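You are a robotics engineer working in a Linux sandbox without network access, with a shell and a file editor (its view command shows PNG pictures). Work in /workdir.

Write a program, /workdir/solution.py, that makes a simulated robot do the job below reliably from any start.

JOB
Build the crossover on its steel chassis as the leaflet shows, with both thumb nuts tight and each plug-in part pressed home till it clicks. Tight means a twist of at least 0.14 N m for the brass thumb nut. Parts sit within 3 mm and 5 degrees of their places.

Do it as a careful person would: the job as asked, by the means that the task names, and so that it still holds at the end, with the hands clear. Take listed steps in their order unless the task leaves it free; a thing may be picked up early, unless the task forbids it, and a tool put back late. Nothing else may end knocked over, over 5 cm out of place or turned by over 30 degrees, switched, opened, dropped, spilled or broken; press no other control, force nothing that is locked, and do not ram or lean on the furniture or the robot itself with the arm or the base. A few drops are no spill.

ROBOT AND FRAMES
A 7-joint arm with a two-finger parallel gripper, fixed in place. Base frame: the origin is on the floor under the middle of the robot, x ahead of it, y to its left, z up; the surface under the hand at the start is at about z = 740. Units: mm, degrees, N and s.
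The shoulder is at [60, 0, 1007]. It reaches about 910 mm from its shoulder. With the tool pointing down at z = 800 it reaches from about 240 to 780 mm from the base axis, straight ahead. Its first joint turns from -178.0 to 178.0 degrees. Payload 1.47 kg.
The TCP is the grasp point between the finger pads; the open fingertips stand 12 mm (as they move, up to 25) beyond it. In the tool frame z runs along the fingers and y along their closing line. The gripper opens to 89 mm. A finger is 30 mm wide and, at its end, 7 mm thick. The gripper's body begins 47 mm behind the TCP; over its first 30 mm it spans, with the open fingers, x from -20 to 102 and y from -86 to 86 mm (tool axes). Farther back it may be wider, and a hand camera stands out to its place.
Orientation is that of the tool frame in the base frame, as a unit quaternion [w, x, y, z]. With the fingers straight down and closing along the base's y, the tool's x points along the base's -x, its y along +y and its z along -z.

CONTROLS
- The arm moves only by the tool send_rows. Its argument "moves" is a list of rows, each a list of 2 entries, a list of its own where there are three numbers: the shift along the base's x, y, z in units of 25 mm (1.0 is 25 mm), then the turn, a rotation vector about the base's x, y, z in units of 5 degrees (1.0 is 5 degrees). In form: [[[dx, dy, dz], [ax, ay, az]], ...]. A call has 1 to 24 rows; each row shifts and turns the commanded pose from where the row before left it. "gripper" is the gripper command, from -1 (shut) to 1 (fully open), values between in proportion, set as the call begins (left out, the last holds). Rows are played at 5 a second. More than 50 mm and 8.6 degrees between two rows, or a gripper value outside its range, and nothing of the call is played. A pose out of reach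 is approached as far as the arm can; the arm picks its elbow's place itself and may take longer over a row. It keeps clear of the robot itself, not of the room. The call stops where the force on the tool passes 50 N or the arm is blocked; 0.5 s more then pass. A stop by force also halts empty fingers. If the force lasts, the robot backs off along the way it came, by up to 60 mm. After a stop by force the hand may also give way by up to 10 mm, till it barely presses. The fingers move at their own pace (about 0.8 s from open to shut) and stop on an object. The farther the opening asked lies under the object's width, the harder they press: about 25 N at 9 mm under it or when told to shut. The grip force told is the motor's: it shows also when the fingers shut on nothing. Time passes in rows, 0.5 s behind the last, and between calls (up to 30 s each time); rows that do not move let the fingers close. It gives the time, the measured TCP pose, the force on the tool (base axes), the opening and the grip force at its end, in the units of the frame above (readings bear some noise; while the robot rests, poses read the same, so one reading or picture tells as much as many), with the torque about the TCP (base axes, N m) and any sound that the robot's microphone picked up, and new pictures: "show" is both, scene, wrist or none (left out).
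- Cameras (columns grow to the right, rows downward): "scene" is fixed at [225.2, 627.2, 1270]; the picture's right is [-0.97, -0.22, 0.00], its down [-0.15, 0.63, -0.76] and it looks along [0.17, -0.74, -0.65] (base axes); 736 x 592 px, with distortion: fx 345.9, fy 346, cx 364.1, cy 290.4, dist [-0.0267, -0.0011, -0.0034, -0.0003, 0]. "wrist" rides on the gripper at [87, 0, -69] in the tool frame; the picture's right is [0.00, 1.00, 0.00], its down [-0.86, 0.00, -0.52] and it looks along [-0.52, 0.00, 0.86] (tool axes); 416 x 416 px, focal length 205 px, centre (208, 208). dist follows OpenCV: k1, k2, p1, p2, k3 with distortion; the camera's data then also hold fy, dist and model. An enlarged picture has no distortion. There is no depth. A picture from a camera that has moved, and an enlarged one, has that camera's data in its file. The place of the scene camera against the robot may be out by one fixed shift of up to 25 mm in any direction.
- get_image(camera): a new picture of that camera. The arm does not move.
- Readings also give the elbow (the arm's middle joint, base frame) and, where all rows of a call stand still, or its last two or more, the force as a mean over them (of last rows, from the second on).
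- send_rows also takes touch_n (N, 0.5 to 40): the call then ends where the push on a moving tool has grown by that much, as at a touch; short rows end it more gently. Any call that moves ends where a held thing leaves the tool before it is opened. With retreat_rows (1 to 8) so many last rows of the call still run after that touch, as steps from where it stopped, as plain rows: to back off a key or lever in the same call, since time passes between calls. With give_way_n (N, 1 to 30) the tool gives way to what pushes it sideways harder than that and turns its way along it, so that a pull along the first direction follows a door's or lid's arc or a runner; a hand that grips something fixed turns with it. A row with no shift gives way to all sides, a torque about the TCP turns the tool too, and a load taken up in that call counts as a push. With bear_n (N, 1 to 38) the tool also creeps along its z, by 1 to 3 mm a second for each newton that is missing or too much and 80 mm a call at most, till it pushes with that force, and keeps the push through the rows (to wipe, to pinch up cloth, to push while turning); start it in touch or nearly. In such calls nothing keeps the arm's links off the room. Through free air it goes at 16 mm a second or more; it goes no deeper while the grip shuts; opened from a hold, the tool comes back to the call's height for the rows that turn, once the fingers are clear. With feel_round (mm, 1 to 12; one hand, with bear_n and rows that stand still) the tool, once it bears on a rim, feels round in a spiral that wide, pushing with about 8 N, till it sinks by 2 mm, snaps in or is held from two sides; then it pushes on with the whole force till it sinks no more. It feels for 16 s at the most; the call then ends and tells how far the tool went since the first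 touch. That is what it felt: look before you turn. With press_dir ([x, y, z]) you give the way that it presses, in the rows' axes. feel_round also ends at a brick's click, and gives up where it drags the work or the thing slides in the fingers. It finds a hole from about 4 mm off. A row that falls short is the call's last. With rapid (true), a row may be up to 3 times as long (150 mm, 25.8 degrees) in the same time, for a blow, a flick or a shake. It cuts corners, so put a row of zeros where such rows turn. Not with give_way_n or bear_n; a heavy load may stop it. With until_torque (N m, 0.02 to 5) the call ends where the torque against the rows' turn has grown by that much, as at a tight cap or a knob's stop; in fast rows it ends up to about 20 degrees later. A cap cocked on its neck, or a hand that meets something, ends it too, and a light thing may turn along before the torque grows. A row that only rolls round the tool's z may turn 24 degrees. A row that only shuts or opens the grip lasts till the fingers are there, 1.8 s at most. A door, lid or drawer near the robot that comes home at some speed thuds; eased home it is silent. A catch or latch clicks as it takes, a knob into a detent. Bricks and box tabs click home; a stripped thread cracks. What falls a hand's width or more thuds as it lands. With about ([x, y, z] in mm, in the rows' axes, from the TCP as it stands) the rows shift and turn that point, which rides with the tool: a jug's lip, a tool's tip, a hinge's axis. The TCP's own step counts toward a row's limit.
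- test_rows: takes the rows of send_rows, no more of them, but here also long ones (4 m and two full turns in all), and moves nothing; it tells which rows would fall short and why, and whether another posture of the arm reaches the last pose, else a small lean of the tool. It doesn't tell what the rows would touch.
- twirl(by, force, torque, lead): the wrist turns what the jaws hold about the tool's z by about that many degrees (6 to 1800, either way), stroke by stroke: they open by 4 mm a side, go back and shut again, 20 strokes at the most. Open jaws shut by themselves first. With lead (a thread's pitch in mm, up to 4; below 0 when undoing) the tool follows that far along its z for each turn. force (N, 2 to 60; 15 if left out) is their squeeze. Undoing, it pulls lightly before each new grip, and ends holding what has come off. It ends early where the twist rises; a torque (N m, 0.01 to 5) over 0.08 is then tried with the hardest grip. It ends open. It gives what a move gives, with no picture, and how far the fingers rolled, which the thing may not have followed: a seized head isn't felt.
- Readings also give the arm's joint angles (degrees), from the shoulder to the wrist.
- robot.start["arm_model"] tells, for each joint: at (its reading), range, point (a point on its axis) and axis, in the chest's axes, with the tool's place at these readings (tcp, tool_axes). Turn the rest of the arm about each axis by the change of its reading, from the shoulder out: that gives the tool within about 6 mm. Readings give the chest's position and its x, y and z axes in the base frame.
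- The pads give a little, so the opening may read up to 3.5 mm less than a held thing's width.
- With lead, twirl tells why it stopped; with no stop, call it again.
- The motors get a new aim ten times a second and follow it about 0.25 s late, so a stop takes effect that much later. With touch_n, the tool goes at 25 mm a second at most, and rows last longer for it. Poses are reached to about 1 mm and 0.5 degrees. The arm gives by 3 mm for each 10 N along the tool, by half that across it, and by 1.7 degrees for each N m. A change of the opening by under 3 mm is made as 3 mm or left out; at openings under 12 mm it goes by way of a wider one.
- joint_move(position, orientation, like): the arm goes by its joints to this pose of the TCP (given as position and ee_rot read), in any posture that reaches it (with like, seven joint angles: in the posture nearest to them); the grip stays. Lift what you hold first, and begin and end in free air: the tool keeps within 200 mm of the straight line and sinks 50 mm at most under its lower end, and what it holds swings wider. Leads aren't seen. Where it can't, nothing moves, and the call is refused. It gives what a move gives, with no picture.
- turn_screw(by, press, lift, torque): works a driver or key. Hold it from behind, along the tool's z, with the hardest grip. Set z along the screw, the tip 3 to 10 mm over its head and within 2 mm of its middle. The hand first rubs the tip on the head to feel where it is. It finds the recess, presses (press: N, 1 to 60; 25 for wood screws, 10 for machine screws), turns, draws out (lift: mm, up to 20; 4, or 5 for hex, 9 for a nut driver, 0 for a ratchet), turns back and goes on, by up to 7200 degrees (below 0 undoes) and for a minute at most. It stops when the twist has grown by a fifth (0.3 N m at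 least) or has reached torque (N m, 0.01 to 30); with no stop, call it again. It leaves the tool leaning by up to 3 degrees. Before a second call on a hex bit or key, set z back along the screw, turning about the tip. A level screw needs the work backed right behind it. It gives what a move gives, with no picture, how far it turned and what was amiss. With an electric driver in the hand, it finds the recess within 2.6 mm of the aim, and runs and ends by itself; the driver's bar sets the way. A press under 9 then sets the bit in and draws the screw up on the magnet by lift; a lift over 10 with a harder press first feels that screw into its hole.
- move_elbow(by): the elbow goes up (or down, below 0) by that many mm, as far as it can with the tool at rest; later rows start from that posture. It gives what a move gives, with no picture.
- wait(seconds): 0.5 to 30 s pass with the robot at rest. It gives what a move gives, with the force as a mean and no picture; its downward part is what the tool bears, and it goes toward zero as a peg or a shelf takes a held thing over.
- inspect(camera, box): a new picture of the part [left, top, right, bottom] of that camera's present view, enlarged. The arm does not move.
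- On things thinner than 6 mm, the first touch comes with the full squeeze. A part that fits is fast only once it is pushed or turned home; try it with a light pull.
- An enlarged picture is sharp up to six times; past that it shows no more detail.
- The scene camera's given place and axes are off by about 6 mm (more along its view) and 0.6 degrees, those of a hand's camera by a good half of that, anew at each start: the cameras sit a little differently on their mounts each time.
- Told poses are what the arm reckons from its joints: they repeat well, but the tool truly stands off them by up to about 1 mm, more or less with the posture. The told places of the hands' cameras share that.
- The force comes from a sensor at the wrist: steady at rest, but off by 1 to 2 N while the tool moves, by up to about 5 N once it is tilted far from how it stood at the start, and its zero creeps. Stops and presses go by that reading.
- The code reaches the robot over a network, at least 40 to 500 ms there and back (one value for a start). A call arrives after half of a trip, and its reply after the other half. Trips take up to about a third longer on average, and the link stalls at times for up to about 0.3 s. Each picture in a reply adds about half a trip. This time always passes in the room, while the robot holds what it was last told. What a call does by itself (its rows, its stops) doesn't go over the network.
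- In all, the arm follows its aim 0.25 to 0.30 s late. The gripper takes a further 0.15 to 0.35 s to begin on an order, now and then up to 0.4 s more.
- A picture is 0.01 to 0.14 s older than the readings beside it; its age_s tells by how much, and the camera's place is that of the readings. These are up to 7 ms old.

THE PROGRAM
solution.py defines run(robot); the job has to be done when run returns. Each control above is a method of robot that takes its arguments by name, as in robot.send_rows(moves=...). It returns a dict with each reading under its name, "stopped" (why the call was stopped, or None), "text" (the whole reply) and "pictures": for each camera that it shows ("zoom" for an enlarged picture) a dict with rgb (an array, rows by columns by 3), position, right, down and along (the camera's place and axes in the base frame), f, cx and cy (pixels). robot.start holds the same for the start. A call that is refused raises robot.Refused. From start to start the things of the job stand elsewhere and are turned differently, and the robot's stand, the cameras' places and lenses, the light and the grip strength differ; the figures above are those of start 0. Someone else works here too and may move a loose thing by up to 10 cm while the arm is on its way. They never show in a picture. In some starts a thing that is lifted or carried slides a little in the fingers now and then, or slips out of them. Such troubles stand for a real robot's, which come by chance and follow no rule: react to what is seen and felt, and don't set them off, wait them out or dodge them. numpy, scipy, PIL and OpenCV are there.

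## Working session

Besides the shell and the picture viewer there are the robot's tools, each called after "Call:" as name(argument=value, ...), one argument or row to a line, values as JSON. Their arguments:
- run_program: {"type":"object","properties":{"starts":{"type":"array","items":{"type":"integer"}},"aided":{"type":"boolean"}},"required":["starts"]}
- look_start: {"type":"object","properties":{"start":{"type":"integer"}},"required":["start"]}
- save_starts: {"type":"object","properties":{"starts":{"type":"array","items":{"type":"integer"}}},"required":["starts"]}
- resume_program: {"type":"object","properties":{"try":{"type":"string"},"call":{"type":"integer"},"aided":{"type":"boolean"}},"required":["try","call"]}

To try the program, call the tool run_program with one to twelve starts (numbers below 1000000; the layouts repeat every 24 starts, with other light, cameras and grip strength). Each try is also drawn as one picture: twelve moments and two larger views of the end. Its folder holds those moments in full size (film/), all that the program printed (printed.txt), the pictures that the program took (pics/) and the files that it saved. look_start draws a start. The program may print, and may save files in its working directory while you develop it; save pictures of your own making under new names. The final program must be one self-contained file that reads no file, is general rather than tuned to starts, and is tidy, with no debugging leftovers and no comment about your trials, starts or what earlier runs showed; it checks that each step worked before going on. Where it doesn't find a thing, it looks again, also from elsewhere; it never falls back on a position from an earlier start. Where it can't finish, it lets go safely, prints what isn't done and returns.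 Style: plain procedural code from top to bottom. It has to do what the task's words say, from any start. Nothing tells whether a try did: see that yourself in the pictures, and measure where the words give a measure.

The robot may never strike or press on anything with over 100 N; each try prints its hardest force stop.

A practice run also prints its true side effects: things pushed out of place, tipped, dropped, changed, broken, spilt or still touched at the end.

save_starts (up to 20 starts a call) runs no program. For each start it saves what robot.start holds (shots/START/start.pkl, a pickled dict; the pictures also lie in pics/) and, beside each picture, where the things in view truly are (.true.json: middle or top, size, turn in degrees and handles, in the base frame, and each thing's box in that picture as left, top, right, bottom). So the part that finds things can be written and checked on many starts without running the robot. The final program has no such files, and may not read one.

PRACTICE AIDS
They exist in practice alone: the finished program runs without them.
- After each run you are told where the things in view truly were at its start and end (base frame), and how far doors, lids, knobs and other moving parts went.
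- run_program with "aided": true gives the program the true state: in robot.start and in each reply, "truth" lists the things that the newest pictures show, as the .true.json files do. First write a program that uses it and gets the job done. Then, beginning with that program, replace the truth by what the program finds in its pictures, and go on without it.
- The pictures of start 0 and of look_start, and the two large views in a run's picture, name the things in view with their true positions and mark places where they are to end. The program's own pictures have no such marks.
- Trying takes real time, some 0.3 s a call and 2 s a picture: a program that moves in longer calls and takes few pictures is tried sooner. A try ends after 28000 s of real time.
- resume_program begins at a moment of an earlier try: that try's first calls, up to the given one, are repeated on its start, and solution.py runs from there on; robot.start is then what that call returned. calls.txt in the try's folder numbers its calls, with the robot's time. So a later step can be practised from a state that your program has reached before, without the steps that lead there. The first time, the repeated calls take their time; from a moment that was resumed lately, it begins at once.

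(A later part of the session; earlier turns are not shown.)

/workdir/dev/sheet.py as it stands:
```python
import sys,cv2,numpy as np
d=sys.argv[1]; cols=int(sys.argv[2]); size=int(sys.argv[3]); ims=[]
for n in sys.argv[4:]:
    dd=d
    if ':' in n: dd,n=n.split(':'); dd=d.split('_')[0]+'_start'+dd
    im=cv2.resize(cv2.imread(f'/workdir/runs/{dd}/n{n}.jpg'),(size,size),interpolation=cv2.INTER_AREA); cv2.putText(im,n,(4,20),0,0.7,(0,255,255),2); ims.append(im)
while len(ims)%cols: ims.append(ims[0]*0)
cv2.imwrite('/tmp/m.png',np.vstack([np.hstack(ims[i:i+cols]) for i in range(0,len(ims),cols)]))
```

Call:
run_program(
  starts=[105,106,107,108,109,110,111],
)

```text
start 105: the program ran to its end; ended at 1623 s after 676 calls; force stops 1, the hardest at 50 N; side effects: none; picture: runs/021_start105/film.png
truly, at the start (base frame, mm): crossover chassis middle [677.0, 132.0, 770.0], turned -93.0 degrees; nylon spacer middle [676.0, 516.0, 754.0], turned -30.0 degrees; nylon spacer middle [532.0, 533.0, 746.0], turned 53.0 degrees; nylon spacer middle [563.0, 365.0, 754.0], turned -11.0 degrees; nylon spacer middle [552.0, 243.0, 746.0], turned -10.0 degrees; circuit board middle [678.0, 385.0, 772.0], turned 7.0 degrees; large copper coil middle [701.0, -70.0, 760.0], turned -125.0 degrees; small copper coil middle [791.0, -160.0, 756.0], turned -127.0 degrees; brass thumb nut middle [714.0, -199.0, 754.0], turned -105.0 degrees; brass thumb nut middle [649.0, -275.0, 754.0], turned -15.0 degrees; can capacitor middle [783.0, -302.0, 753.0], turned -138.0 degrees; can capacitor middle [648.0, -139.0, 758.0], turned -44.0 degrees; film capacitor middle [549.0, -146.0, 757.0], turned 168.0 degrees; film capacitor middle [614.0, -212.0, 755.0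], turned -15.0 degrees; ceramic resistor middle [590.0, -90.0, 757.0], turned -90.0 degrees; ceramic resistor middle [665.0, -202.0, 754.0], turned 180.0 degrees
truly, at the end (base frame, mm): crossover chassis middle [649.0, 114.0, 770.0], turned -87.0 degrees; nylon spacer middle [583.0, 215.0, 757.0], turned -111.0 degrees; nylon spacer middle [595.0, 6.0, 757.0], turned 86.0 degrees; circuit board middle [650.0, 114.0, 775.0], turned -87.0 degrees; large copper coil middle [671.0, 185.0, 779.0], turned 35.0 degrees; small copper coil middle [632.0, 39.0, 777.0], turned -52.0 degrees; brass thumb nut middle [632.0, 38.0, 793.0], turned -139.0 degrees; brass thumb nut middle [670.0, 186.0, 798.0], turned -10.0 degrees; can capacitor middle [696.0, 86.0, 787.0], turned -36.0 degrees; can capacitor middle [480.0, 308.0, 756.0], turned 35.0 degrees; film capacitor middle [523.0, -142.0, 753.0], turned 170.0 degrees; film capacitor middle [613.0, -211.0, 755.0], turned -15.0 degrees; ceramic resistor middle [590.0, -89.0, 757.0], turned -90.0 degrees; ceramic resistor middle [667.0, -190.0, 754.0], turned 176.0 degrees; terminal plug middle [667.0, -233.0, 756.0], turned -101.0 degrees; circuit board rest middle [665.0, 410.0, 750.0], turned -90.0 degrees
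ine, as far along as the tool got.
Setback: a move was cut short: stopped in row 14: the force on the tool changed by as much as was asked; the commanded pose now lies on the row's line, as far along as the tool got.
Setback: a move was cut short: stopped in row 14: the force on the tool changed by as much as was asked; the commanded pose now lies on the row's line, as far along as the tool got.
Setback: a move was cut short: stopped in row 14: the force on the tool changed by as much as was asked; the commanded pose now lies on the row's line, as far along as the tool got.
Setback: a move was cut short: stopped in row 14: the force on the tool changed by as much as was asked; the commanded pose now lies on the row's line, as far along as the tool got.
Setback: a move was cut short: stopped in row 14: the force on the tool changed by as much as was asked; the commanded pose now lies on the row's line, as far along as the tool got.
Setback: a move was cut short: stopped in row 14: the force on the tool changed by as much as was asked; the commanded pose now lies on the row's line, as far along as the tool got.
Setback: a move was cut short: stopped in row 14: the force on the tool changed by as much as was asked; the commanded pose now lies on the row's line, as far along as the tool got.
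Setback: a move was cut short: stopped in row 14: the force on the tool changed by as much as was asked; the commanded pose now lies on the row's line, as far along as the tool got.
Setback: a move was cut short: stopped in row 14: the force on the tool changed by as much as was asked; the commanded pose now lies on the row's line, as far along as the tool got.
Setback: a move was cut short: stopped in row 14: the force on the tool changed by as much as was asked; the commanded pose now lies on the row's line, as far along as the tool got.
Setback: a move was cut short: stopped in row 14: the force on the tool changed by as much as was asked; the commanded pose now lies on the row's line, as far along as the tool got.
Setback: a move was cut short: stopped in row 14: the force on the tool changed by as much as was asked; the commanded pose now lies on the row's line, as far along as the tool got.
Setback: a move was cut short: stopped in row 14: the force on the tool changed by as much as was asked; the commanded pose now lies on the row's line, as far along as the tool got.
Not done: black can, yellow capacitor, red capacitor, white resistor, grey resistor, terminal plug

start 106: the program ran to its end; ended at 1320 s after 757 calls; force stops 0; side effects: none; picture: runs/021_start106/film.png
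truly, at the start (base frame, mm): crossover chassis middle [601.0, 74.0, 770.0], turned -4.0 degrees; circuit board middle [594.0, 346.0, 772.0], turned -66.0 degrees; large copper coil middle [765.0, -123.0, 760.0], turned -7.0 degrees; small copper coil middle [744.0, -211.0, 757.0], turned -88.0 degrees; brass thumb nut middle [769.0, -321.0, 754.0], turned 126.0 degrees; brass thumb nut middle [605.0, -342.0, 748.0], turned -77.0 degrees; can capacitor middle [664.0, -33.0, 753.0], turned -74.0 degrees; can capacitor middle [627.0, -152.0, 758.0], turned -91.0 degrees; film capacitor middle [525.0, -202.0, 749.0], turned 75.0 degrees; film capacitor middle [632.0, -296.0, 760.0], turned -88.0 degrees; ceramic resistor middle [666.0, -147.0, 754.0], turned -87.0 degrees; ceramic resistor middle [582.0, -190.0, 754.0], turned -52.0 degrees; terminal plug middle [563.0, -258.0, 756.0], turned -133.0 degrees; component board middle [669.0, -209.0, 744.0], turned -88.0 degrees; blue shorts middle [453.0, -493.0, 830.0], its own corners (two of the hem, then the upper outer ends) [[473.0, -449.0, 807.0], [324.0, -466.0, 765.0], [343.0, -562.0, 773.0], [486.0, -569.0, 764.0]], the middle of its top edge [385.0, -505.0, 780.0], 18% lying open; beige shorts middle [450.0, -483.0, 770.0], its own corners (two of the hem, then the upper outer ends) [[459.0, -438.0, 745.0], [328.0, -448.0, 745.0], [330.0, -552.0, 749.0], [479.0, -577.0, 746.0]], the middle of its top edge [373.0, -504.0, 745.0], 18% lying open
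truly, at the end (base frame, mm): crossover chassis middle [600.0, 73.0, 770.0], turned -4.0 degrees; circuit board middle [599.0, 74.0, 775.0], turned -4.0 degrees; large copper coil middle [532.0, 103.0, 779.0], turned -11.0 degrees; small copper coil middle [674.0, 46.0, 777.0], turned 82.0 degrees; brass thumb nut middle [532.0, 103.0, 798.0], turned 128.0 degrees; brass thumb nut middle [532.0, 103.0, 810.0], turned 37.0 degrees; can capacitor middle [664.0, -33.0, 753.0], turned -74.0 degrees; can capacitor middle [626.0, -153.0, 758.0], turned -94.0 degrees; film capacitor middle [525.0, -202.0, 749.0], turned 75.0 degrees; film capacitor middle [613.0, -296.0, 755.0], turned -88.0 degrees; ceramic resistor middle [664.0, -124.0, 754.0], turned -90.0 degrees; ceramic resistor middle [582.0, -190.0, 754.0], turned -52.0 degrees; terminal plug middle [563.0, -258.0, 756.0], turned -133.0 degrees; circuit board rest middle [665.0, 360.0, 750.0], turned -90.0 degrees; crossover leaflet middle [904.0, 164.0, 873.0], turned -90.0 degrees; component board middle [669.0, -209.0, 744.0], turned -88.0 degrees
red capacitor asked [-32.0 0.00 0.00] went [-19.1 -0.68 -4.5]
white resistor asked [-12.2 29.6 0.00] went [-1.85 23.4 0.00]
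practice slip low spacer
practice slip high spacer
Setback: the spacer has slipped out.
Setback: the small coil is no longer there.
Setback: the small coil is not where it was.
practice slip low small coil
practice slip high nut
Setback: the nut has slipped out.
Setback: no nut is to be seen.
Setback: no nut is to be seen.
Setback: no nut is to be seen.
Setback: no nut is to be seen.
Setback: no nut is to be seen.
Setback: no nut is to be seen.
Setback: the nut is no longer there.
Setback: the nut is no longer there.
Setback: the nut is no longer there.
Setback: the nut is no longer there.
Not done: nut, blue can, black can, yellow capacitor, red capacitor, white resistor, grey resistor, terminal plug

start 107: the program ran to its end; ended at 1506 s after 915 calls; force stops 0; side effects: none; picture: runs/021_start107/film.png
truly, at the start (base frame, mm): crossover chassis middle [685.0, 162.0, 770.0], turned -85.0 degrees; nylon spacer middle [648.0, 582.0, 754.0], turned -58.0 degrees; nylon spacer middle [533.0, 350.0, 746.0], turned -165.0 degrees; circuit board middle [554.0, 435.0, 770.0], turned 144.0 degrees; large copper coil middle [740.0, -35.0, 760.0], turned -90.0 degrees; small copper coil middle [790.0, -129.0, 756.0], turned 19.0 degrees; brass thumb nut middle [727.0, -242.0, 751.0], turned -175.0 degrees; brass thumb nut middle [671.0, -213.0, 754.0], turned -56.0 degrees; can capacitor middle [670.0, -30.0, 768.0], turned -90.0 degrees; can capacitor middle [527.0, -90.0, 750.0], turned -130.0 degrees; film capacitor middle [590.0, -152.0, 757.0], turned 6.0 degrees; film capacitor middle [535.0, -174.0, 752.0], turned 167.0 degrees; ceramic resistor middle [615.0, -197.0, 754.0], turned 166.0 degrees; ceramic resistor middle [660.0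, -76.0, 754.0], turned 125.0 degrees; terminal plug middle [539.0, -40.0, 755.0], turned 41.0 degrees; component board middle [665.0, -110.0, 744.0], turned -90.0 degrees
truly, at the end (base frame, mm): crossover chassis middle [658.0, 160.0, 770.0], turned -75.0 degrees; circuit board middle [659.0, 160.0, 775.0], turned -75.0 degrees; large copper coil middle [664.0, 235.0, 779.0], turned 73.0 degrees; small copper coil middle [658.0, 82.0, 777.0], turned -169.0 degrees; brass thumb nut middle [664.0, 234.0, 798.0], turned -20.0 degrees; brass thumb nut middle [663.0, 235.0, 810.0], turned 103.0 degrees; can capacitor middle [670.0, -30.0, 768.0], turned -90.0 degrees; can capacitor middle [527.0, -90.0, 750.0], turned -130.0 degrees; film capacitor middle [590.0, -152.0, 757.0], turned 6.0 degrees; film capacitor middle [535.0, -174.0, 752.0], turned 167.0 degrees; ceramic resistor middle [618.0, -185.0, 754.0], turned -180.0 degrees; ceramic resistor middle [657.0, -51.0, 754.0], turned 130.0 degrees; terminal plug middle [441.0, -39.0, 748.0], turned 33.0 degrees; crossover leaflet middle [948.0, 186.0, 873.0], turned -93.0 degrees; component board middle [665.0, -110.0, 744.0], turned -90.0 degrees; circuit board rest middle [665.0, 460.0, 750.0], turned -90.0 degrees
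grey resistor asked [-12.2 29.6 0.00] went [-4.8 23.5 4.2]
white resistor asked [22.6 22.6 0.00] went [3.1 12.0 0.00]
practice slip low spacer
practice slip low spacer
Setback: a swing was cut short: the held thing left the tool; the commanded pose is now the measured one.
Setback: the large coil does not lie flat on its seat.
Setback: a swing was cut short: the held thing left the tool; the commanded pose is now the measured one.
practice slip high small coil
Setback: the small coil has slipped out.
practice slip high nut
Setback: the nut has slipped out.
Setback: no nut is to be seen.
Setback: no nut is to be seen.
Setback: no nut is to be seen.
Setback: no nut is to be seen.
Setback: no nut is to be seen.
Setback: no nut is to be seen.
Setback: no nut is to be seen.
Setback: no nut is to be seen.
Setback: no nut is to be seen.
Setback: no nut is to be seen.
Not done: nut, blue can, black can, yellow capacitor, red capacitor, white resistor, grey resistor, terminal plug

start 108: the program ran to its end; ended at 1027 s after 635 calls; force stops 0; side effects: none; picture: runs/021_start108/film.png
truly, at the start (base frame, mm): crossover chassis middle [641.0, 72.0, 770.0], turned -85.0 degrees; nylon spacer middle [523.0, 397.0, 746.0], turned 69.0 degrees; nylon spacer middle [438.0, 416.0, 746.0], turned -61.0 degrees; nylon spacer middle [547.0, 293.0, 754.0], turned 129.0 degrees; nylon spacer middle [663.0, 246.0, 754.0], turned -123.0 degrees; circuit board middle [652.0, 373.0, 772.0], turned -15.0 degrees; large copper coil middle [756.0, -126.0, 760.0], turned -80.0 degrees; small copper coil middle [768.0, -243.0, 757.0], turned -48.0 degrees; brass thumb nut middle [774.0, -338.0, 750.0], turned 163.0 degrees; brass thumb nut middle [638.0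, -328.0, 754.0], turned 129.0 degrees; can capacitor middle [680.0, -105.0, 761.0], turned -58.0 degrees; can capacitor middle [676.0, -170.0, 758.0], turned -3.0 degrees; film capacitor middle [524.0, -211.0, 753.0], turned -163.0 degrees; film capacitor middle [624.0, -260.0, 755.0], turned -60.0 degrees; ceramic resistor middle [590.0, -140.0, 757.0], turned -90.0 degrees; ceramic resistor middle [550.0, -139.0, 754.0], turned 87.0 degrees
truly, at the end (base frame, mm): crossover chassis middle [641.0, 72.0, 770.0], turned -85.0 degrees; nylon spacer middle [571.0, 171.0, 757.0], turned 45.0 degrees; circuit board middle [642.0, 71.0, 775.0], turned -85.0 degrees; large copper coil middle [660.0, 143.0, 779.0], turned -152.0 degrees; small copper coil middle [627.0, -5.0, 777.0], turned 44.0 degrees; brass thumb nut middle [626.0, -5.0, 799.0], turned 174.0 degrees; brass thumb nut middle [660.0, 144.0, 798.0], turned 67.0 degrees; can capacitor middle [681.0, -105.0, 761.0], turned -58.0 degrees; can capacitor middle [622.0, -155.0, 758.0], turned 47.0 degrees; film capacitor middle [520.0, -210.0, 749.0], turned -162.0 degrees; film capacitor middle [624.0, -260.0, 755.0], turned -60.0 degrees; ceramic resistor middle [590.0, -109.0, 757.0], turned -90.0 degrees; ceramic resistor middle [550.0, -139.0, 754.0], turned 87.0 degrees; terminal plug middle [608.0, -216.0, 756.0], turned 146.0 degrees; crossover leaflet middle [921.0, 9.0, 873.0], turned -90.0 degrees; component board middle [665.0, -210.0, 744.0], turned -90.0 degrees
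white resistor asked [0.00 32.0 0.00] went [0.05 30.7 0.00]
yellow capacitor asked [-21.2 8.8 0.00] went [-4.1 0.73 -4.0]
practice slip low spacer
practice slip high spacer
Setback: the spacer has slipped out.
practice slip high nut
Setback: the nut has slipped out.
Setback: no nut is to be seen.
Setback: no nut is to be seen.
Setback: no nut is to be seen.
Setback: no nut is to be seen.
Setback: the fingers did not close on the nut as they should.
Setback: the nut is no longer there.
Setback: the nut is no longer there.
Setback: the nut is no longer there.
Setback: that may not be the nut.
Not done: nut, blue can, black can, yellow capacitor, red capacitor, white resistor, grey resistor, terminal plug

start 109: the program ran to its end; ended at 1375 s after 652 calls; force stops 0; side effects: none; picture: runs/021_start109/film.png
truly, at the start (base frame, mm): crossover chassis middle [588.0, 121.0, 770.0], turned 172.0 degrees; nylon spacer middle [508.0, 441.0, 746.0], turned -100.0 degrees; nylon spacer middle [434.0, 400.0, 746.0], turned -66.0 degrees; nylon spacer middle [550.0, 243.0, 746.0], turned 19.0 degrees; nylon spacer middle [524.0, 325.0, 746.0], turned 174.0 degrees; circuit board middle [669.0, 444.0, 772.0], turned -10.0 degrees; large copper coil middle [740.0, -85.0, 760.0], turned -90.0 degrees; small copper coil middle [775.0, -179.0, 757.0], turned 14.0 degrees; brass thumb nut middle [795.0, -126.0, 748.0], turned 21.0 degrees; brass thumb nut middle [463.0, -291.0, 746.0], turned -85.0 degrees; can capacitor middle [693.0, 5.0, 753.0], turned -124.0 degrees; can capacitor middle [690.0, -110.0, 758.0], turned -29.0 degrees; film capacitor middle [527.0, -109.0, 749.0], turned -78.0 degrees; film capacitor middle [653.0, -235.0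, 755.0], turned -108.0 degrees; ceramic resistor middle [665.0, -177.0, 754.0], turned 70.0 degrees; ceramic resistor middle [574.0, -137.0, 754.0], turned 158.0 degrees
truly, at the end (base frame, mm): crossover chassis middle [583.0, 115.0, 770.0], turned 176.0 degrees; nylon spacer middle [396.0, 391.0, 746.0], turned -112.0 degrees; nylon spacer middle [692.0, 166.0, 757.0], turned 110.0 degrees; nylon spacer middle [420.0, 295.0, 746.0], turned 22.0 degrees; nylon spacer middle [483.0, 183.0, 757.0], turned 131.0 degrees; circuit board middle [396.0, -112.0, 752.0], turned -90.0 degrees; large copper coil middle [740.0, -85.0, 760.0], turned -90.0 degrees; small copper coil middle [775.0, -179.0, 757.0], turned 14.0 degrees; brass thumb nut middle [795.0, -126.0, 748.0], turned 21.0 degrees; brass thumb nut middle [463.0, -291.0, 746.0], turned -85.0 degrees; can capacitor middle [694.0, 5.0, 753.0], turned -123.0 degrees; can capacitor middle [690.0, -110.0, 758.0], turned -29.0 degrees; film capacitor middle [527.0, -109.0, 749.0], turned -78.0 degrees; film capacitor middle [731.0, -213.0, 755.0], turned -107.0 degrees; ceramic resistor middle [647.0, -177.0, 754.0], turned 90.0 degrees; ceramic resistor middle [574.0, -137.0, 754.0], turned 158.0 degrees
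white resistor asked [-29.6 -12.2 0.00] went [-17.6 -0.82 0.00]
red capacitor the red capacitor is not where it was
practice slip high spacer
Setback: the spacer has slipped out.
Setback: the spacer does not go on.
Setback: the spacer does not go on.
Setback: the spacer does not go on.
Setback: the spacer does not go on.
Setback: the spacer does not go on.
Setback: the spacer does not go on.
Setback: the spacer does not go on.
Setback: the spacer does not go on.
Setback: the spacer does not go on.
Not done: spacer, spacer, spacer, board, large coil, small coil, nut, nut, blue can, black can, yellow capacitor, red capacitor, white resistor, grey resistor, terminal plug

start 110: the program ran to its end; ended at 1785 s after 926 calls; force stops 0; side effects: none; picture: runs/021_start110/film.png
truly, at the start (base frame, mm): crossover chassis middle [665.0, 120.0, 770.0], turned -90.0 degrees; nylon spacer middle [464.0, 396.0, 746.0], turned -64.0 degrees; nylon spacer middle [625.0, 286.0, 754.0], turned -81.0 degrees; nylon spacer middle [547.0, 220.0, 746.0], turned 102.0 degrees; circuit board middle [671.0, 411.0, 772.0], turned 143.0 degrees; large copper coil middle [772.0, -48.0, 760.0], turned 166.0 degrees; small copper coil middle [767.0, -213.0, 757.0], turned -152.0 degrees; brass thumb nut middle [775.0, -268.0, 754.0], turned 34.0 degrees; brass thumb nut middle [708.0, -287.0, 750.0], turned -17.0 degrees; can capacitor middle [758.0, -140.0, 761.0], turned 18.0 degrees; can capacitor middle [645.0, -140.0, 758.0], turned 7.0 degrees; film capacitor middle [660.0, -195.0, 762.0], turned -90.0 degrees; film capacitor middle [567.0, -209.0, 755.0], turned 120.0 degrees; ceramic resistor middle [562.0, -147.0, 754.0], turned -89.0 degrees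; ceramic resistor middle [610.0, -230.0, 754.0], turned -70.0 degrees; terminal plug middle [522.0, -213.0, 748.0], turned -21.0 degrees
truly, at the end (base frame, mm): crossover chassis middle [641.0, 119.0, 770.0], turned -100.0 degrees; nylon spacer middle [564.0, 25.0, 757.0], turned -77.0 degrees; nylon spacer middle [682.0, 5.0, 757.0], turned -85.0 degrees; circuit board middle [641.0, 119.0, 775.0], turned -100.0 degrees; large copper coil middle [677.0, 184.0, 779.0], turned 68.0 degrees; small copper coil middle [607.0, 49.0, 777.0], turned -89.0 degrees; brass thumb nut middle [606.0, 49.0, 793.0], turned -2.0 degrees; brass thumb nut middle [678.0, 184.0, 798.0], turned 110.0 degrees; can capacitor middle [679.0, 82.0, 787.0], turned -122.0 degrees; can capacitor middle [668.0, 39.0, 783.0], turned -35.0 degrees; film capacitor middle [688.0, 127.0, 781.0], turned 80.0 degrees; film capacitor middle [593.0, 103.0, 779.0], turned -99.0 degrees; ceramic resistor middle [629.0, 194.0, 777.0], turned 80.0 degrees; ceramic resistor middle [598.0, 195.0, 777.0], turned 80.0 degrees; terminal plug middle [600.0, 146.0, 778.0], turned 80.0 degrees; circuit board rest middle [682.0, 407.0, 750.0], turned -90.0 degrees
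grey resistor asked [0.00 32.0 0.00] went [3.0 29.1 0.00]
yellow capacitor asked [29.6 12.2 0.00] went [23.3 0.60 -5.0]
practice slip high spacer
Setback: the spacer has slipped out.
practice slip high board
Setback: the board has slipped out.
practice slip high yellow capacitor
Setback: the yellow capacitor has slipped out.
practice slip low grey resistor
The crossover is built.

start 111: the program ran to its end; ended at 2228 s after 997 calls; force stops 0; side effects: none; picture: runs/021_start111/film.png
truly, at the start (base frame, mm): crossover chassis middle [721.0, 185.0, 770.0], turned -87.0 degrees; nylon spacer middle [482.0, 528.0, 746.0], turned -58.0 degrees; nylon spacer middle [507.0, 457.0, 746.0], turned 24.0 degrees; nylon spacer middle [574.0, 358.0, 746.0], turned 87.0 degrees; nylon spacer middle [590.0, 269.0, 746.0], turned -6.0 degrees; circuit board middle [695.0, 489.0, 772.0], turned -173.0 degrees; large copper coil middle [816.0, -6.0, 760.0], turned 148.0 degrees; small copper coil middle [775.0, -113.0, 757.0], turned 154.0 degrees; brass thumb nut middle [834.0, -177.0, 754.0], turned 129.0 degrees; brass thumb nut middle [646.0, -247.0, 746.0], turned 105.0 degrees; can capacitor middle [711.0, 4.0, 761.0], turned 56.0 degrees; can capacitor middle [735.0, -52.0, 758.0], turned 23.0 degrees; film capacitor middle [638.0, -192.0, 757.0], turned 88.0 degrees; film capacitor middle [671.0, -113.0, 755.0], turned 49.0 degrees; ceramic resistor middle [640.0, -40.0, 757.0], turned -90.0 degrees; ceramic resistor middle [599.0, -93.0, 754.0], turned 13.0 degrees
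truly, at the end (base frame, mm): crossover chassis middle [633.0, 165.0, 770.0], turned -94.0 degrees; circuit board middle [632.0, 165.0, 775.0], turned -94.0 degrees; large copper coil middle [663.0, 233.0, 779.0], turned 35.0 degrees; small copper coil middle [605.0, 92.0, 777.0], turned -140.0 degrees; brass thumb nut middle [605.0, 92.0, 793.0], turned -106.0 degrees; brass thumb nut middle [663.0, 233.0, 798.0], turned 9.0 degrees; can capacitor middle [674.0, 132.0, 787.0], turned 49.0 degrees; can capacitor middle [667.0, 88.0, 783.0], turned -15.0 degrees; film capacitor middle [678.0, 178.0, 781.0], turned 86.0 degrees; film capacitor middle [586.0, 144.0, 779.0], turned 86.0 degrees; ceramic resistor middle [614.0, 239.0, 777.0], turned 86.0 degrees; ceramic resistor middle [583.0, 237.0, 777.0], turned -94.0 degrees; terminal plug middle [589.0, 188.0, 778.0], turned 86.0 degrees; circuit board rest middle [715.0, 460.0, 750.0], turned -90.0 degrees; component board middle [715.0, -110.0, 744.0], turned -90.0 degrees; crossover leaflet middle [999.0, 208.0, 873.0], turned -90.0 degrees
Setback: the spacer is no longer there.
Setback: the spacer is not where it was.
white resistor asked [-29.6 -12.2 0.00] went [-22.5 -3.1 -0.00]
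red capacitor asked [-22.6 -22.6 0.00] went [-20.9 -20.2 -0.00]
practice slip high spacer
Setback: the spacer has slipped out.
Setback: a move was cut short: stopped in row 4: the held thing left the tool; the commanded pose is now the measured one.
practice slip low blue can
practice slip low yellow capacitor
practice slip high white resistor
Setback: the white resistor has slipped out.
Setback: the fingers met something at the white resistor: stopped in row 13: the force on the tool changed by as much as was asked; the commanded pose now lies on the row's line, as far along as the tool got.
Setback: the fingers met something at the white resistor: stopped in row 12: the force on the tool changed by as much as was asked; the commanded pose now lies on the row's line, as far along as the tool got.
Setback: the fingers met something at the white resistor: stopped in row 12: the force on the tool changed by as much as was asked; the commanded pose now lies on the row's line, as far along as the tool got.
Setback: the fingers met something at the white resistor: stopped in row 12: the force on the tool changed by as much as was asked; the commanded pose now lies on the row's line, as far along as the tool got.
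Setback: that may not be the white resistor.
Setback: the terminal plug is no longer there.
The crossover is built.
```

```bash
cd /workdir; echo == 105; grep -n "force on the tool passed\|50 N" runs/021_start105/trace.txt | head -2 | cut -c1-300; grep "^\*" runs/021_start105/trace.txt | awk '/plan black/{f=1} f' | head -16 | cut -c1-130; echo == 108;  grep "^\*" runs/021_start108/trace.txt | awk '/INJECT high nut/{f=1} f' | grep -v "no nut" | head -14 | cut -c1-130; echo == 111; grep "^\*" runs/021_start111/trace.txt | awk '/INJECT high white/{f=1} f' | head -7 | cut -c1-130;  grep "^\*" runs/021_start111/trace.txt | awk '/that may not/{f=1} f' | head -9 | cut -c1-130
```

```text
== 105
609:596 1432.3 send_rows {'moves': 1} p[699.0, 44.9, 817.9] f[-4.3, -0.5, 2.4] m[-0.08, -0.02, -0.03] w19.7 j[3, 42, 1, 81, 0, 57, -109] ['stops so far: 1, the hardest at 50 N', 'stopped in row 1: the force on the tool passed its limit at 50 N (the readings are from after the stop); the commanded po
610:* 596 SETBACK a move was cut short: stopped in row 1: the force on the tool passed its limit at 50 N (the readings are from after the stop); the commanded pose is now the measured one
* 556 plan black can [0.69 0.72 -0.00] 17.1 False 62.0 59.1 17.0
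* 560 hover black can 0.68 [-0.31 -0.24 -0.00] pic[123]
* 562 grip black can -0.30 [0.50 -0.47 -0.13]
* 569 put black can [432.3 308.5 759.4] 1.62
* 577 examine black can 0.24 [433.0 304.8 755.4] [0.01 0.01 1.00] 0.41 pic[124, 125]
* 577 plan black can [0.00 0.00 1.00] 2.30 True 0 -5.7 0.00
* 581 hover black can 0.77 [0.70 -0.02 -0.00] pic[126]
* 583 grip black can 0.10 [0.57 -0.44 0.11]
* 590 hold black can 0.68 [-1.10 -0.03 -0.61] [0.00 -1.04 0.00] pic[127]
* 590 INJECT high black can [700.0 44.8 803.1]
* 593 plate board 0.77 [-0.71 0.36 0.18] pic[128, 129]
* 596 SETBACK a move was cut short: stopped in row 1: the force on the tool passed its limit at 50 N (the readings are from after 
* 601 SETBACK a move was cut short: stopped in row 15: the force on the tool changed by as much as was asked; the commanded pose n
* 605 SETBACK a move was cut short: stopped in row 14: the force on the tool changed by as much as was asked; the commanded pose n
* 609 SETBACK a move was cut short: stopped in row 14: the force on the tool changed by as much as was asked; the commanded pose n
* 613 SETBACK a move was cut short: stopped in row 14: the force on the tool changed by as much as was asked; the commanded pose n
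== 108
* 421 INJECT high nut [626.8 -5.3 814.3]
* 423 SETBACK the nut has slipped out
* 436 examine black can 0.34 [622.6 -155.3 757.5] [-0.73 0.68 0.01] 0.39 pic[97, 98]
* 440 examine nut 0.15 [687.6 93.7 777.3] [-0.99 -0.15 0.01] 0.26 pic[99, 100]
* 492 examine nut 0.14 [692.2 93.9 796.4] [0.94 0.08 0.33] 0.30 pic[101, 102]
* 520 examine nut 0.13 [693.3 87.6 799.6] [0.94 0.09 -0.34] 0.22 pic[103, 104]
* 524 examine nut 0.14 [693.2 85.7 798.6] [0.93 0.09 -0.35] 0.24 pic[105, 106]
* 552 examine nut 0.13 [696.7 90.1 797.0] [-1.00 -0.07 -0.04] 0.24 pic[107, 108]
* 556 examine nut 0.14 [692.0 98.8 793.5] [0.92 0.03 0.39] 0.26 pic[109, 110]
* 584 examine nut 0.17 [691.6 93.9 797.7] [0.95 0.08 0.30] 0.34 pic[111, 112]
* 588 examine nut 0.12 [687.8 95.8 776.5] [-0.99 -0.10 -0.14] 0.21 pic[113, 114]
* 588 plan nut [-0.99 -0.10 -0.00] 27.6 False 0.00 87.1 0.00
* 591 hover nut 0.29 [0.72 -1.00 -0.00] pic[115]
* 593 grip nut -10.0 [0.56 -0.85 -1.05]
== 111
* 777 INJECT high white resistor [613.3 240.2 796.4]
* 779 SETBACK the white resistor has slipped out
* 792 examine white resistor 0.66 [613.3 238.9 777.9] [0.01 -0.01 1.00] 0.73 pic[170, 171]
* 796 examine white resistor 0.66 [613.2 238.8 777.9] [0.04 -0.01 1.00] 0.74 pic[172, 173]
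* 796 plan white resistor [-0.00 0.00 1.00] 3.7 True 0 62.5 0.00
* 799 hover white resistor 0.69 [0.37 -1.64 0.00] pic[174]
* 801 SETBACK the fingers met something at the white resistor: stopped in row 13: the force on the tool changed by as much as was 
* 831 SETBACK that may not be the white resistor
* 840 examine white resistor 0.64 [613.2 238.9 778.0] [0.01 -0.01 1.00] 0.70 pic[184, 185]
* 844 examine white resistor 0.69 [613.1 238.9 778.0] [0.04 -0.01 1.00] 0.76 pic[186, 187]
* 844 plan white resistor [0.00 -0.00 1.00] 10.2 True 0 61.6 0.00
* 847 hover white resistor 0.67 [0.28 -2.04 0.00] pic[188]
* 849 grip white resistor -0.30 [0.27 0.08 -0.55]
* 856 hold white resistor 0.78 [1.06 0.00 -1.85] [-0.00 0.67 0.00] pic[189]
* 857 plate board 0.74 [0.48 1.05 0.42] pic[190, 191]
* 859 down 2.31 [0.35 0.23] [-0.30 0.30 0.60]
```

```bash
cd /workdir; awk '($1>=589 && $1<=605)' runs/021_start105/trace.txt | sed 's/ m\[[^]]*\]//; s/; the commanded.*//' | cut -c1-230; awk '($1>=797 && $1<=801)' runs/021_start111/trace.txt | sed 's/ m\[[^]]*\]//; s/; the commanded.*//'| cut -c1-200; python3 dev/sheet.py 021_start111 3 330 170 174 188
```

```text
589 1423.8 send_rows {'moves': 3, 'touch_n': 8} p[699.5, 46.1, 822.5] f[0.0, 0.9, -0.7] w20.1 j[4, 42, 1, 81, -1, 57, -109] 
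591 1426.4 send_rows {'moves': 1, 'gripper': -0.41} p[699.5, 46.1, 822.5] f[0.2, 0.8, -0.6] w25.5 j[4, 42, 1, 81, -1, 57, -109] ['mean force: [0.07, 0.94, -0.47]']
592 1428.1 send_rows {'moves': 1, 'gripper': -1.0} p[699.4, 46.0, 822.5] f[-0.3, 0.9, -0.2] w19.7 j[4, 42, 1, 81, -1, 57, -109] ['mean force: [-0.04, 0.88, -0.33]']
594 1430.0 send_rows {'moves': 2} p[699.7, 45.2, 821.7] f[-6.3, -1.1, 14.3] w19.7 j[3, 42, 1, 81, 0, 57, -109] 
595 1431.1 send_rows {'moves': 1} p[699.2, 45.1, 820.4] f[-12.7, -3.9, 27.7] w19.7 j[3, 42, 1, 80, 0, 57, -109] ['heard: snap']
596 1432.3 send_rows {'moves': 1} p[699.0, 44.9, 817.9] f[-4.3, -0.5, 2.4] w19.7 j[3, 42, 1, 81, 0, 57, -109] ['stops so far: 1, the hardest at 50 N', 'stopped in row 1: the force on the tool passed its limit at 50 N (the readings
597 1433.4 send_rows {'moves': 1, 'gripper': -1.0} p[699.0, 44.9, 817.9] f[-4.5, -0.3, 2.2] w19.7 j[3, 42, 1, 81, 0, 57, -109] ['mean force: [-4.28, -0.23, 2.4]', 'stops so far: 1, the hardest at 50 N']
598 1435.0 send_rows {'moves': 2} p[693.9, 49.6, 843.8] f[-2.6, 5.0, -20.3] w19.7 j[3, 40, 2, 80, 0, 61, -109] ['stops so far: 1, the hardest at 50 N']
599 1437.2 send_rows {'moves': 1} p[699.3, 44.7, 865.5] f[0.1, 0.8, -0.5] w19.7 j[3, 39, 2, 78, 0, 63, -109] ['heard: pop', 'stops so far: 1, the hardest at 50 N']
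600 1441.3 joint_move {} p[421.3, 321.2, 855.6] f[0.1, 0.7, -0.6] w19.7 j[39, 11, 2, 123, 0, 46, -4] ['stops so far: 1, the hardest at 50 N']
601 1445.4 send_rows {'moves': 15, 'touch_n': 8} p[421.3, 320.4, 792.1] f[0.0, 0.7, 0.3] w19.7 j[40, 18, 2, 125, -2, 36, -2] ['stops so far: 1, the hardest at 50 N', "stopped in row 15: the force on the tool changed by as much as 
602 1446.6 send_rows {'moves': 1, 'gripper': -1.0} p[421.3, 320.5, 792.1] f[-0.1, 0.7, 0.1] w19.7 j[40, 18, 2, 125, -2, 36, -2] ['mean force: [0.0, 0.61, 0.12]', 'stops so far: 1, the hardest at 50 N']
603 1448.3 send_rows {'moves': 4} p[421.4, 320.3, 854.9] f[-0.1, 0.9, -1.0] w19.7 j[39, 11, 3, 123, -1, 46, -2] ['stops so far: 1, the hardest at 50 N']
604 1450.0 joint_move {} p[433.3, 260.0, 854.5] f[0.6, 0.7, -0.9] w19.7 j[37, 6, -2, 130, 0, 44, 19] ['stops so far: 1, the hardest at 50 N']
605 1453.9 send_rows {'moves': 14, 'touch_n': 8} p[433.7, 260.3, 792.1] f[0.4, 0.7, 0.1] w19.7 j[37, 14, -2, 132, 0, 34, 20] ['stops so far: 1, the hardest at 50 N', "stopped in row 14: the force on the tool changed by as much as 
797 1829.2 send_rows {'moves': 1, 'gripper': -0.48} p[559.7, 317.7, 857.6] f[-0.3, 0.4, -0.5] w22.8 j[32, 30, 0, 95, 0, 56, 53] ['mean force: [-0.23, 0.37, -0.4]']
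798 1832.6 joint_move {} p[612.8, 239.1, 846.1] f[-0.3, 0.5, -0.3] w22.8 j[22, 32, 1, 92, -1, 55, -62] 
800 1837.1 send_rows {'moves': 13, 'touch_n': 4} p[614.3, 237.1, 808.5] f[-0.3, 0.2, 0.3] w22.8 j[22, 36, 1, 94, -1, 50, -62] ["stopped in row 13: the force on the tool changed by as much as was asked
801 1839.0 send_rows {'moves': 4} p[613.8, 236.7, 853.2] f[-0.3, 0.7, -0.3] w22.8 j[22, 32, 2, 93, -1, 55, -62] 
```

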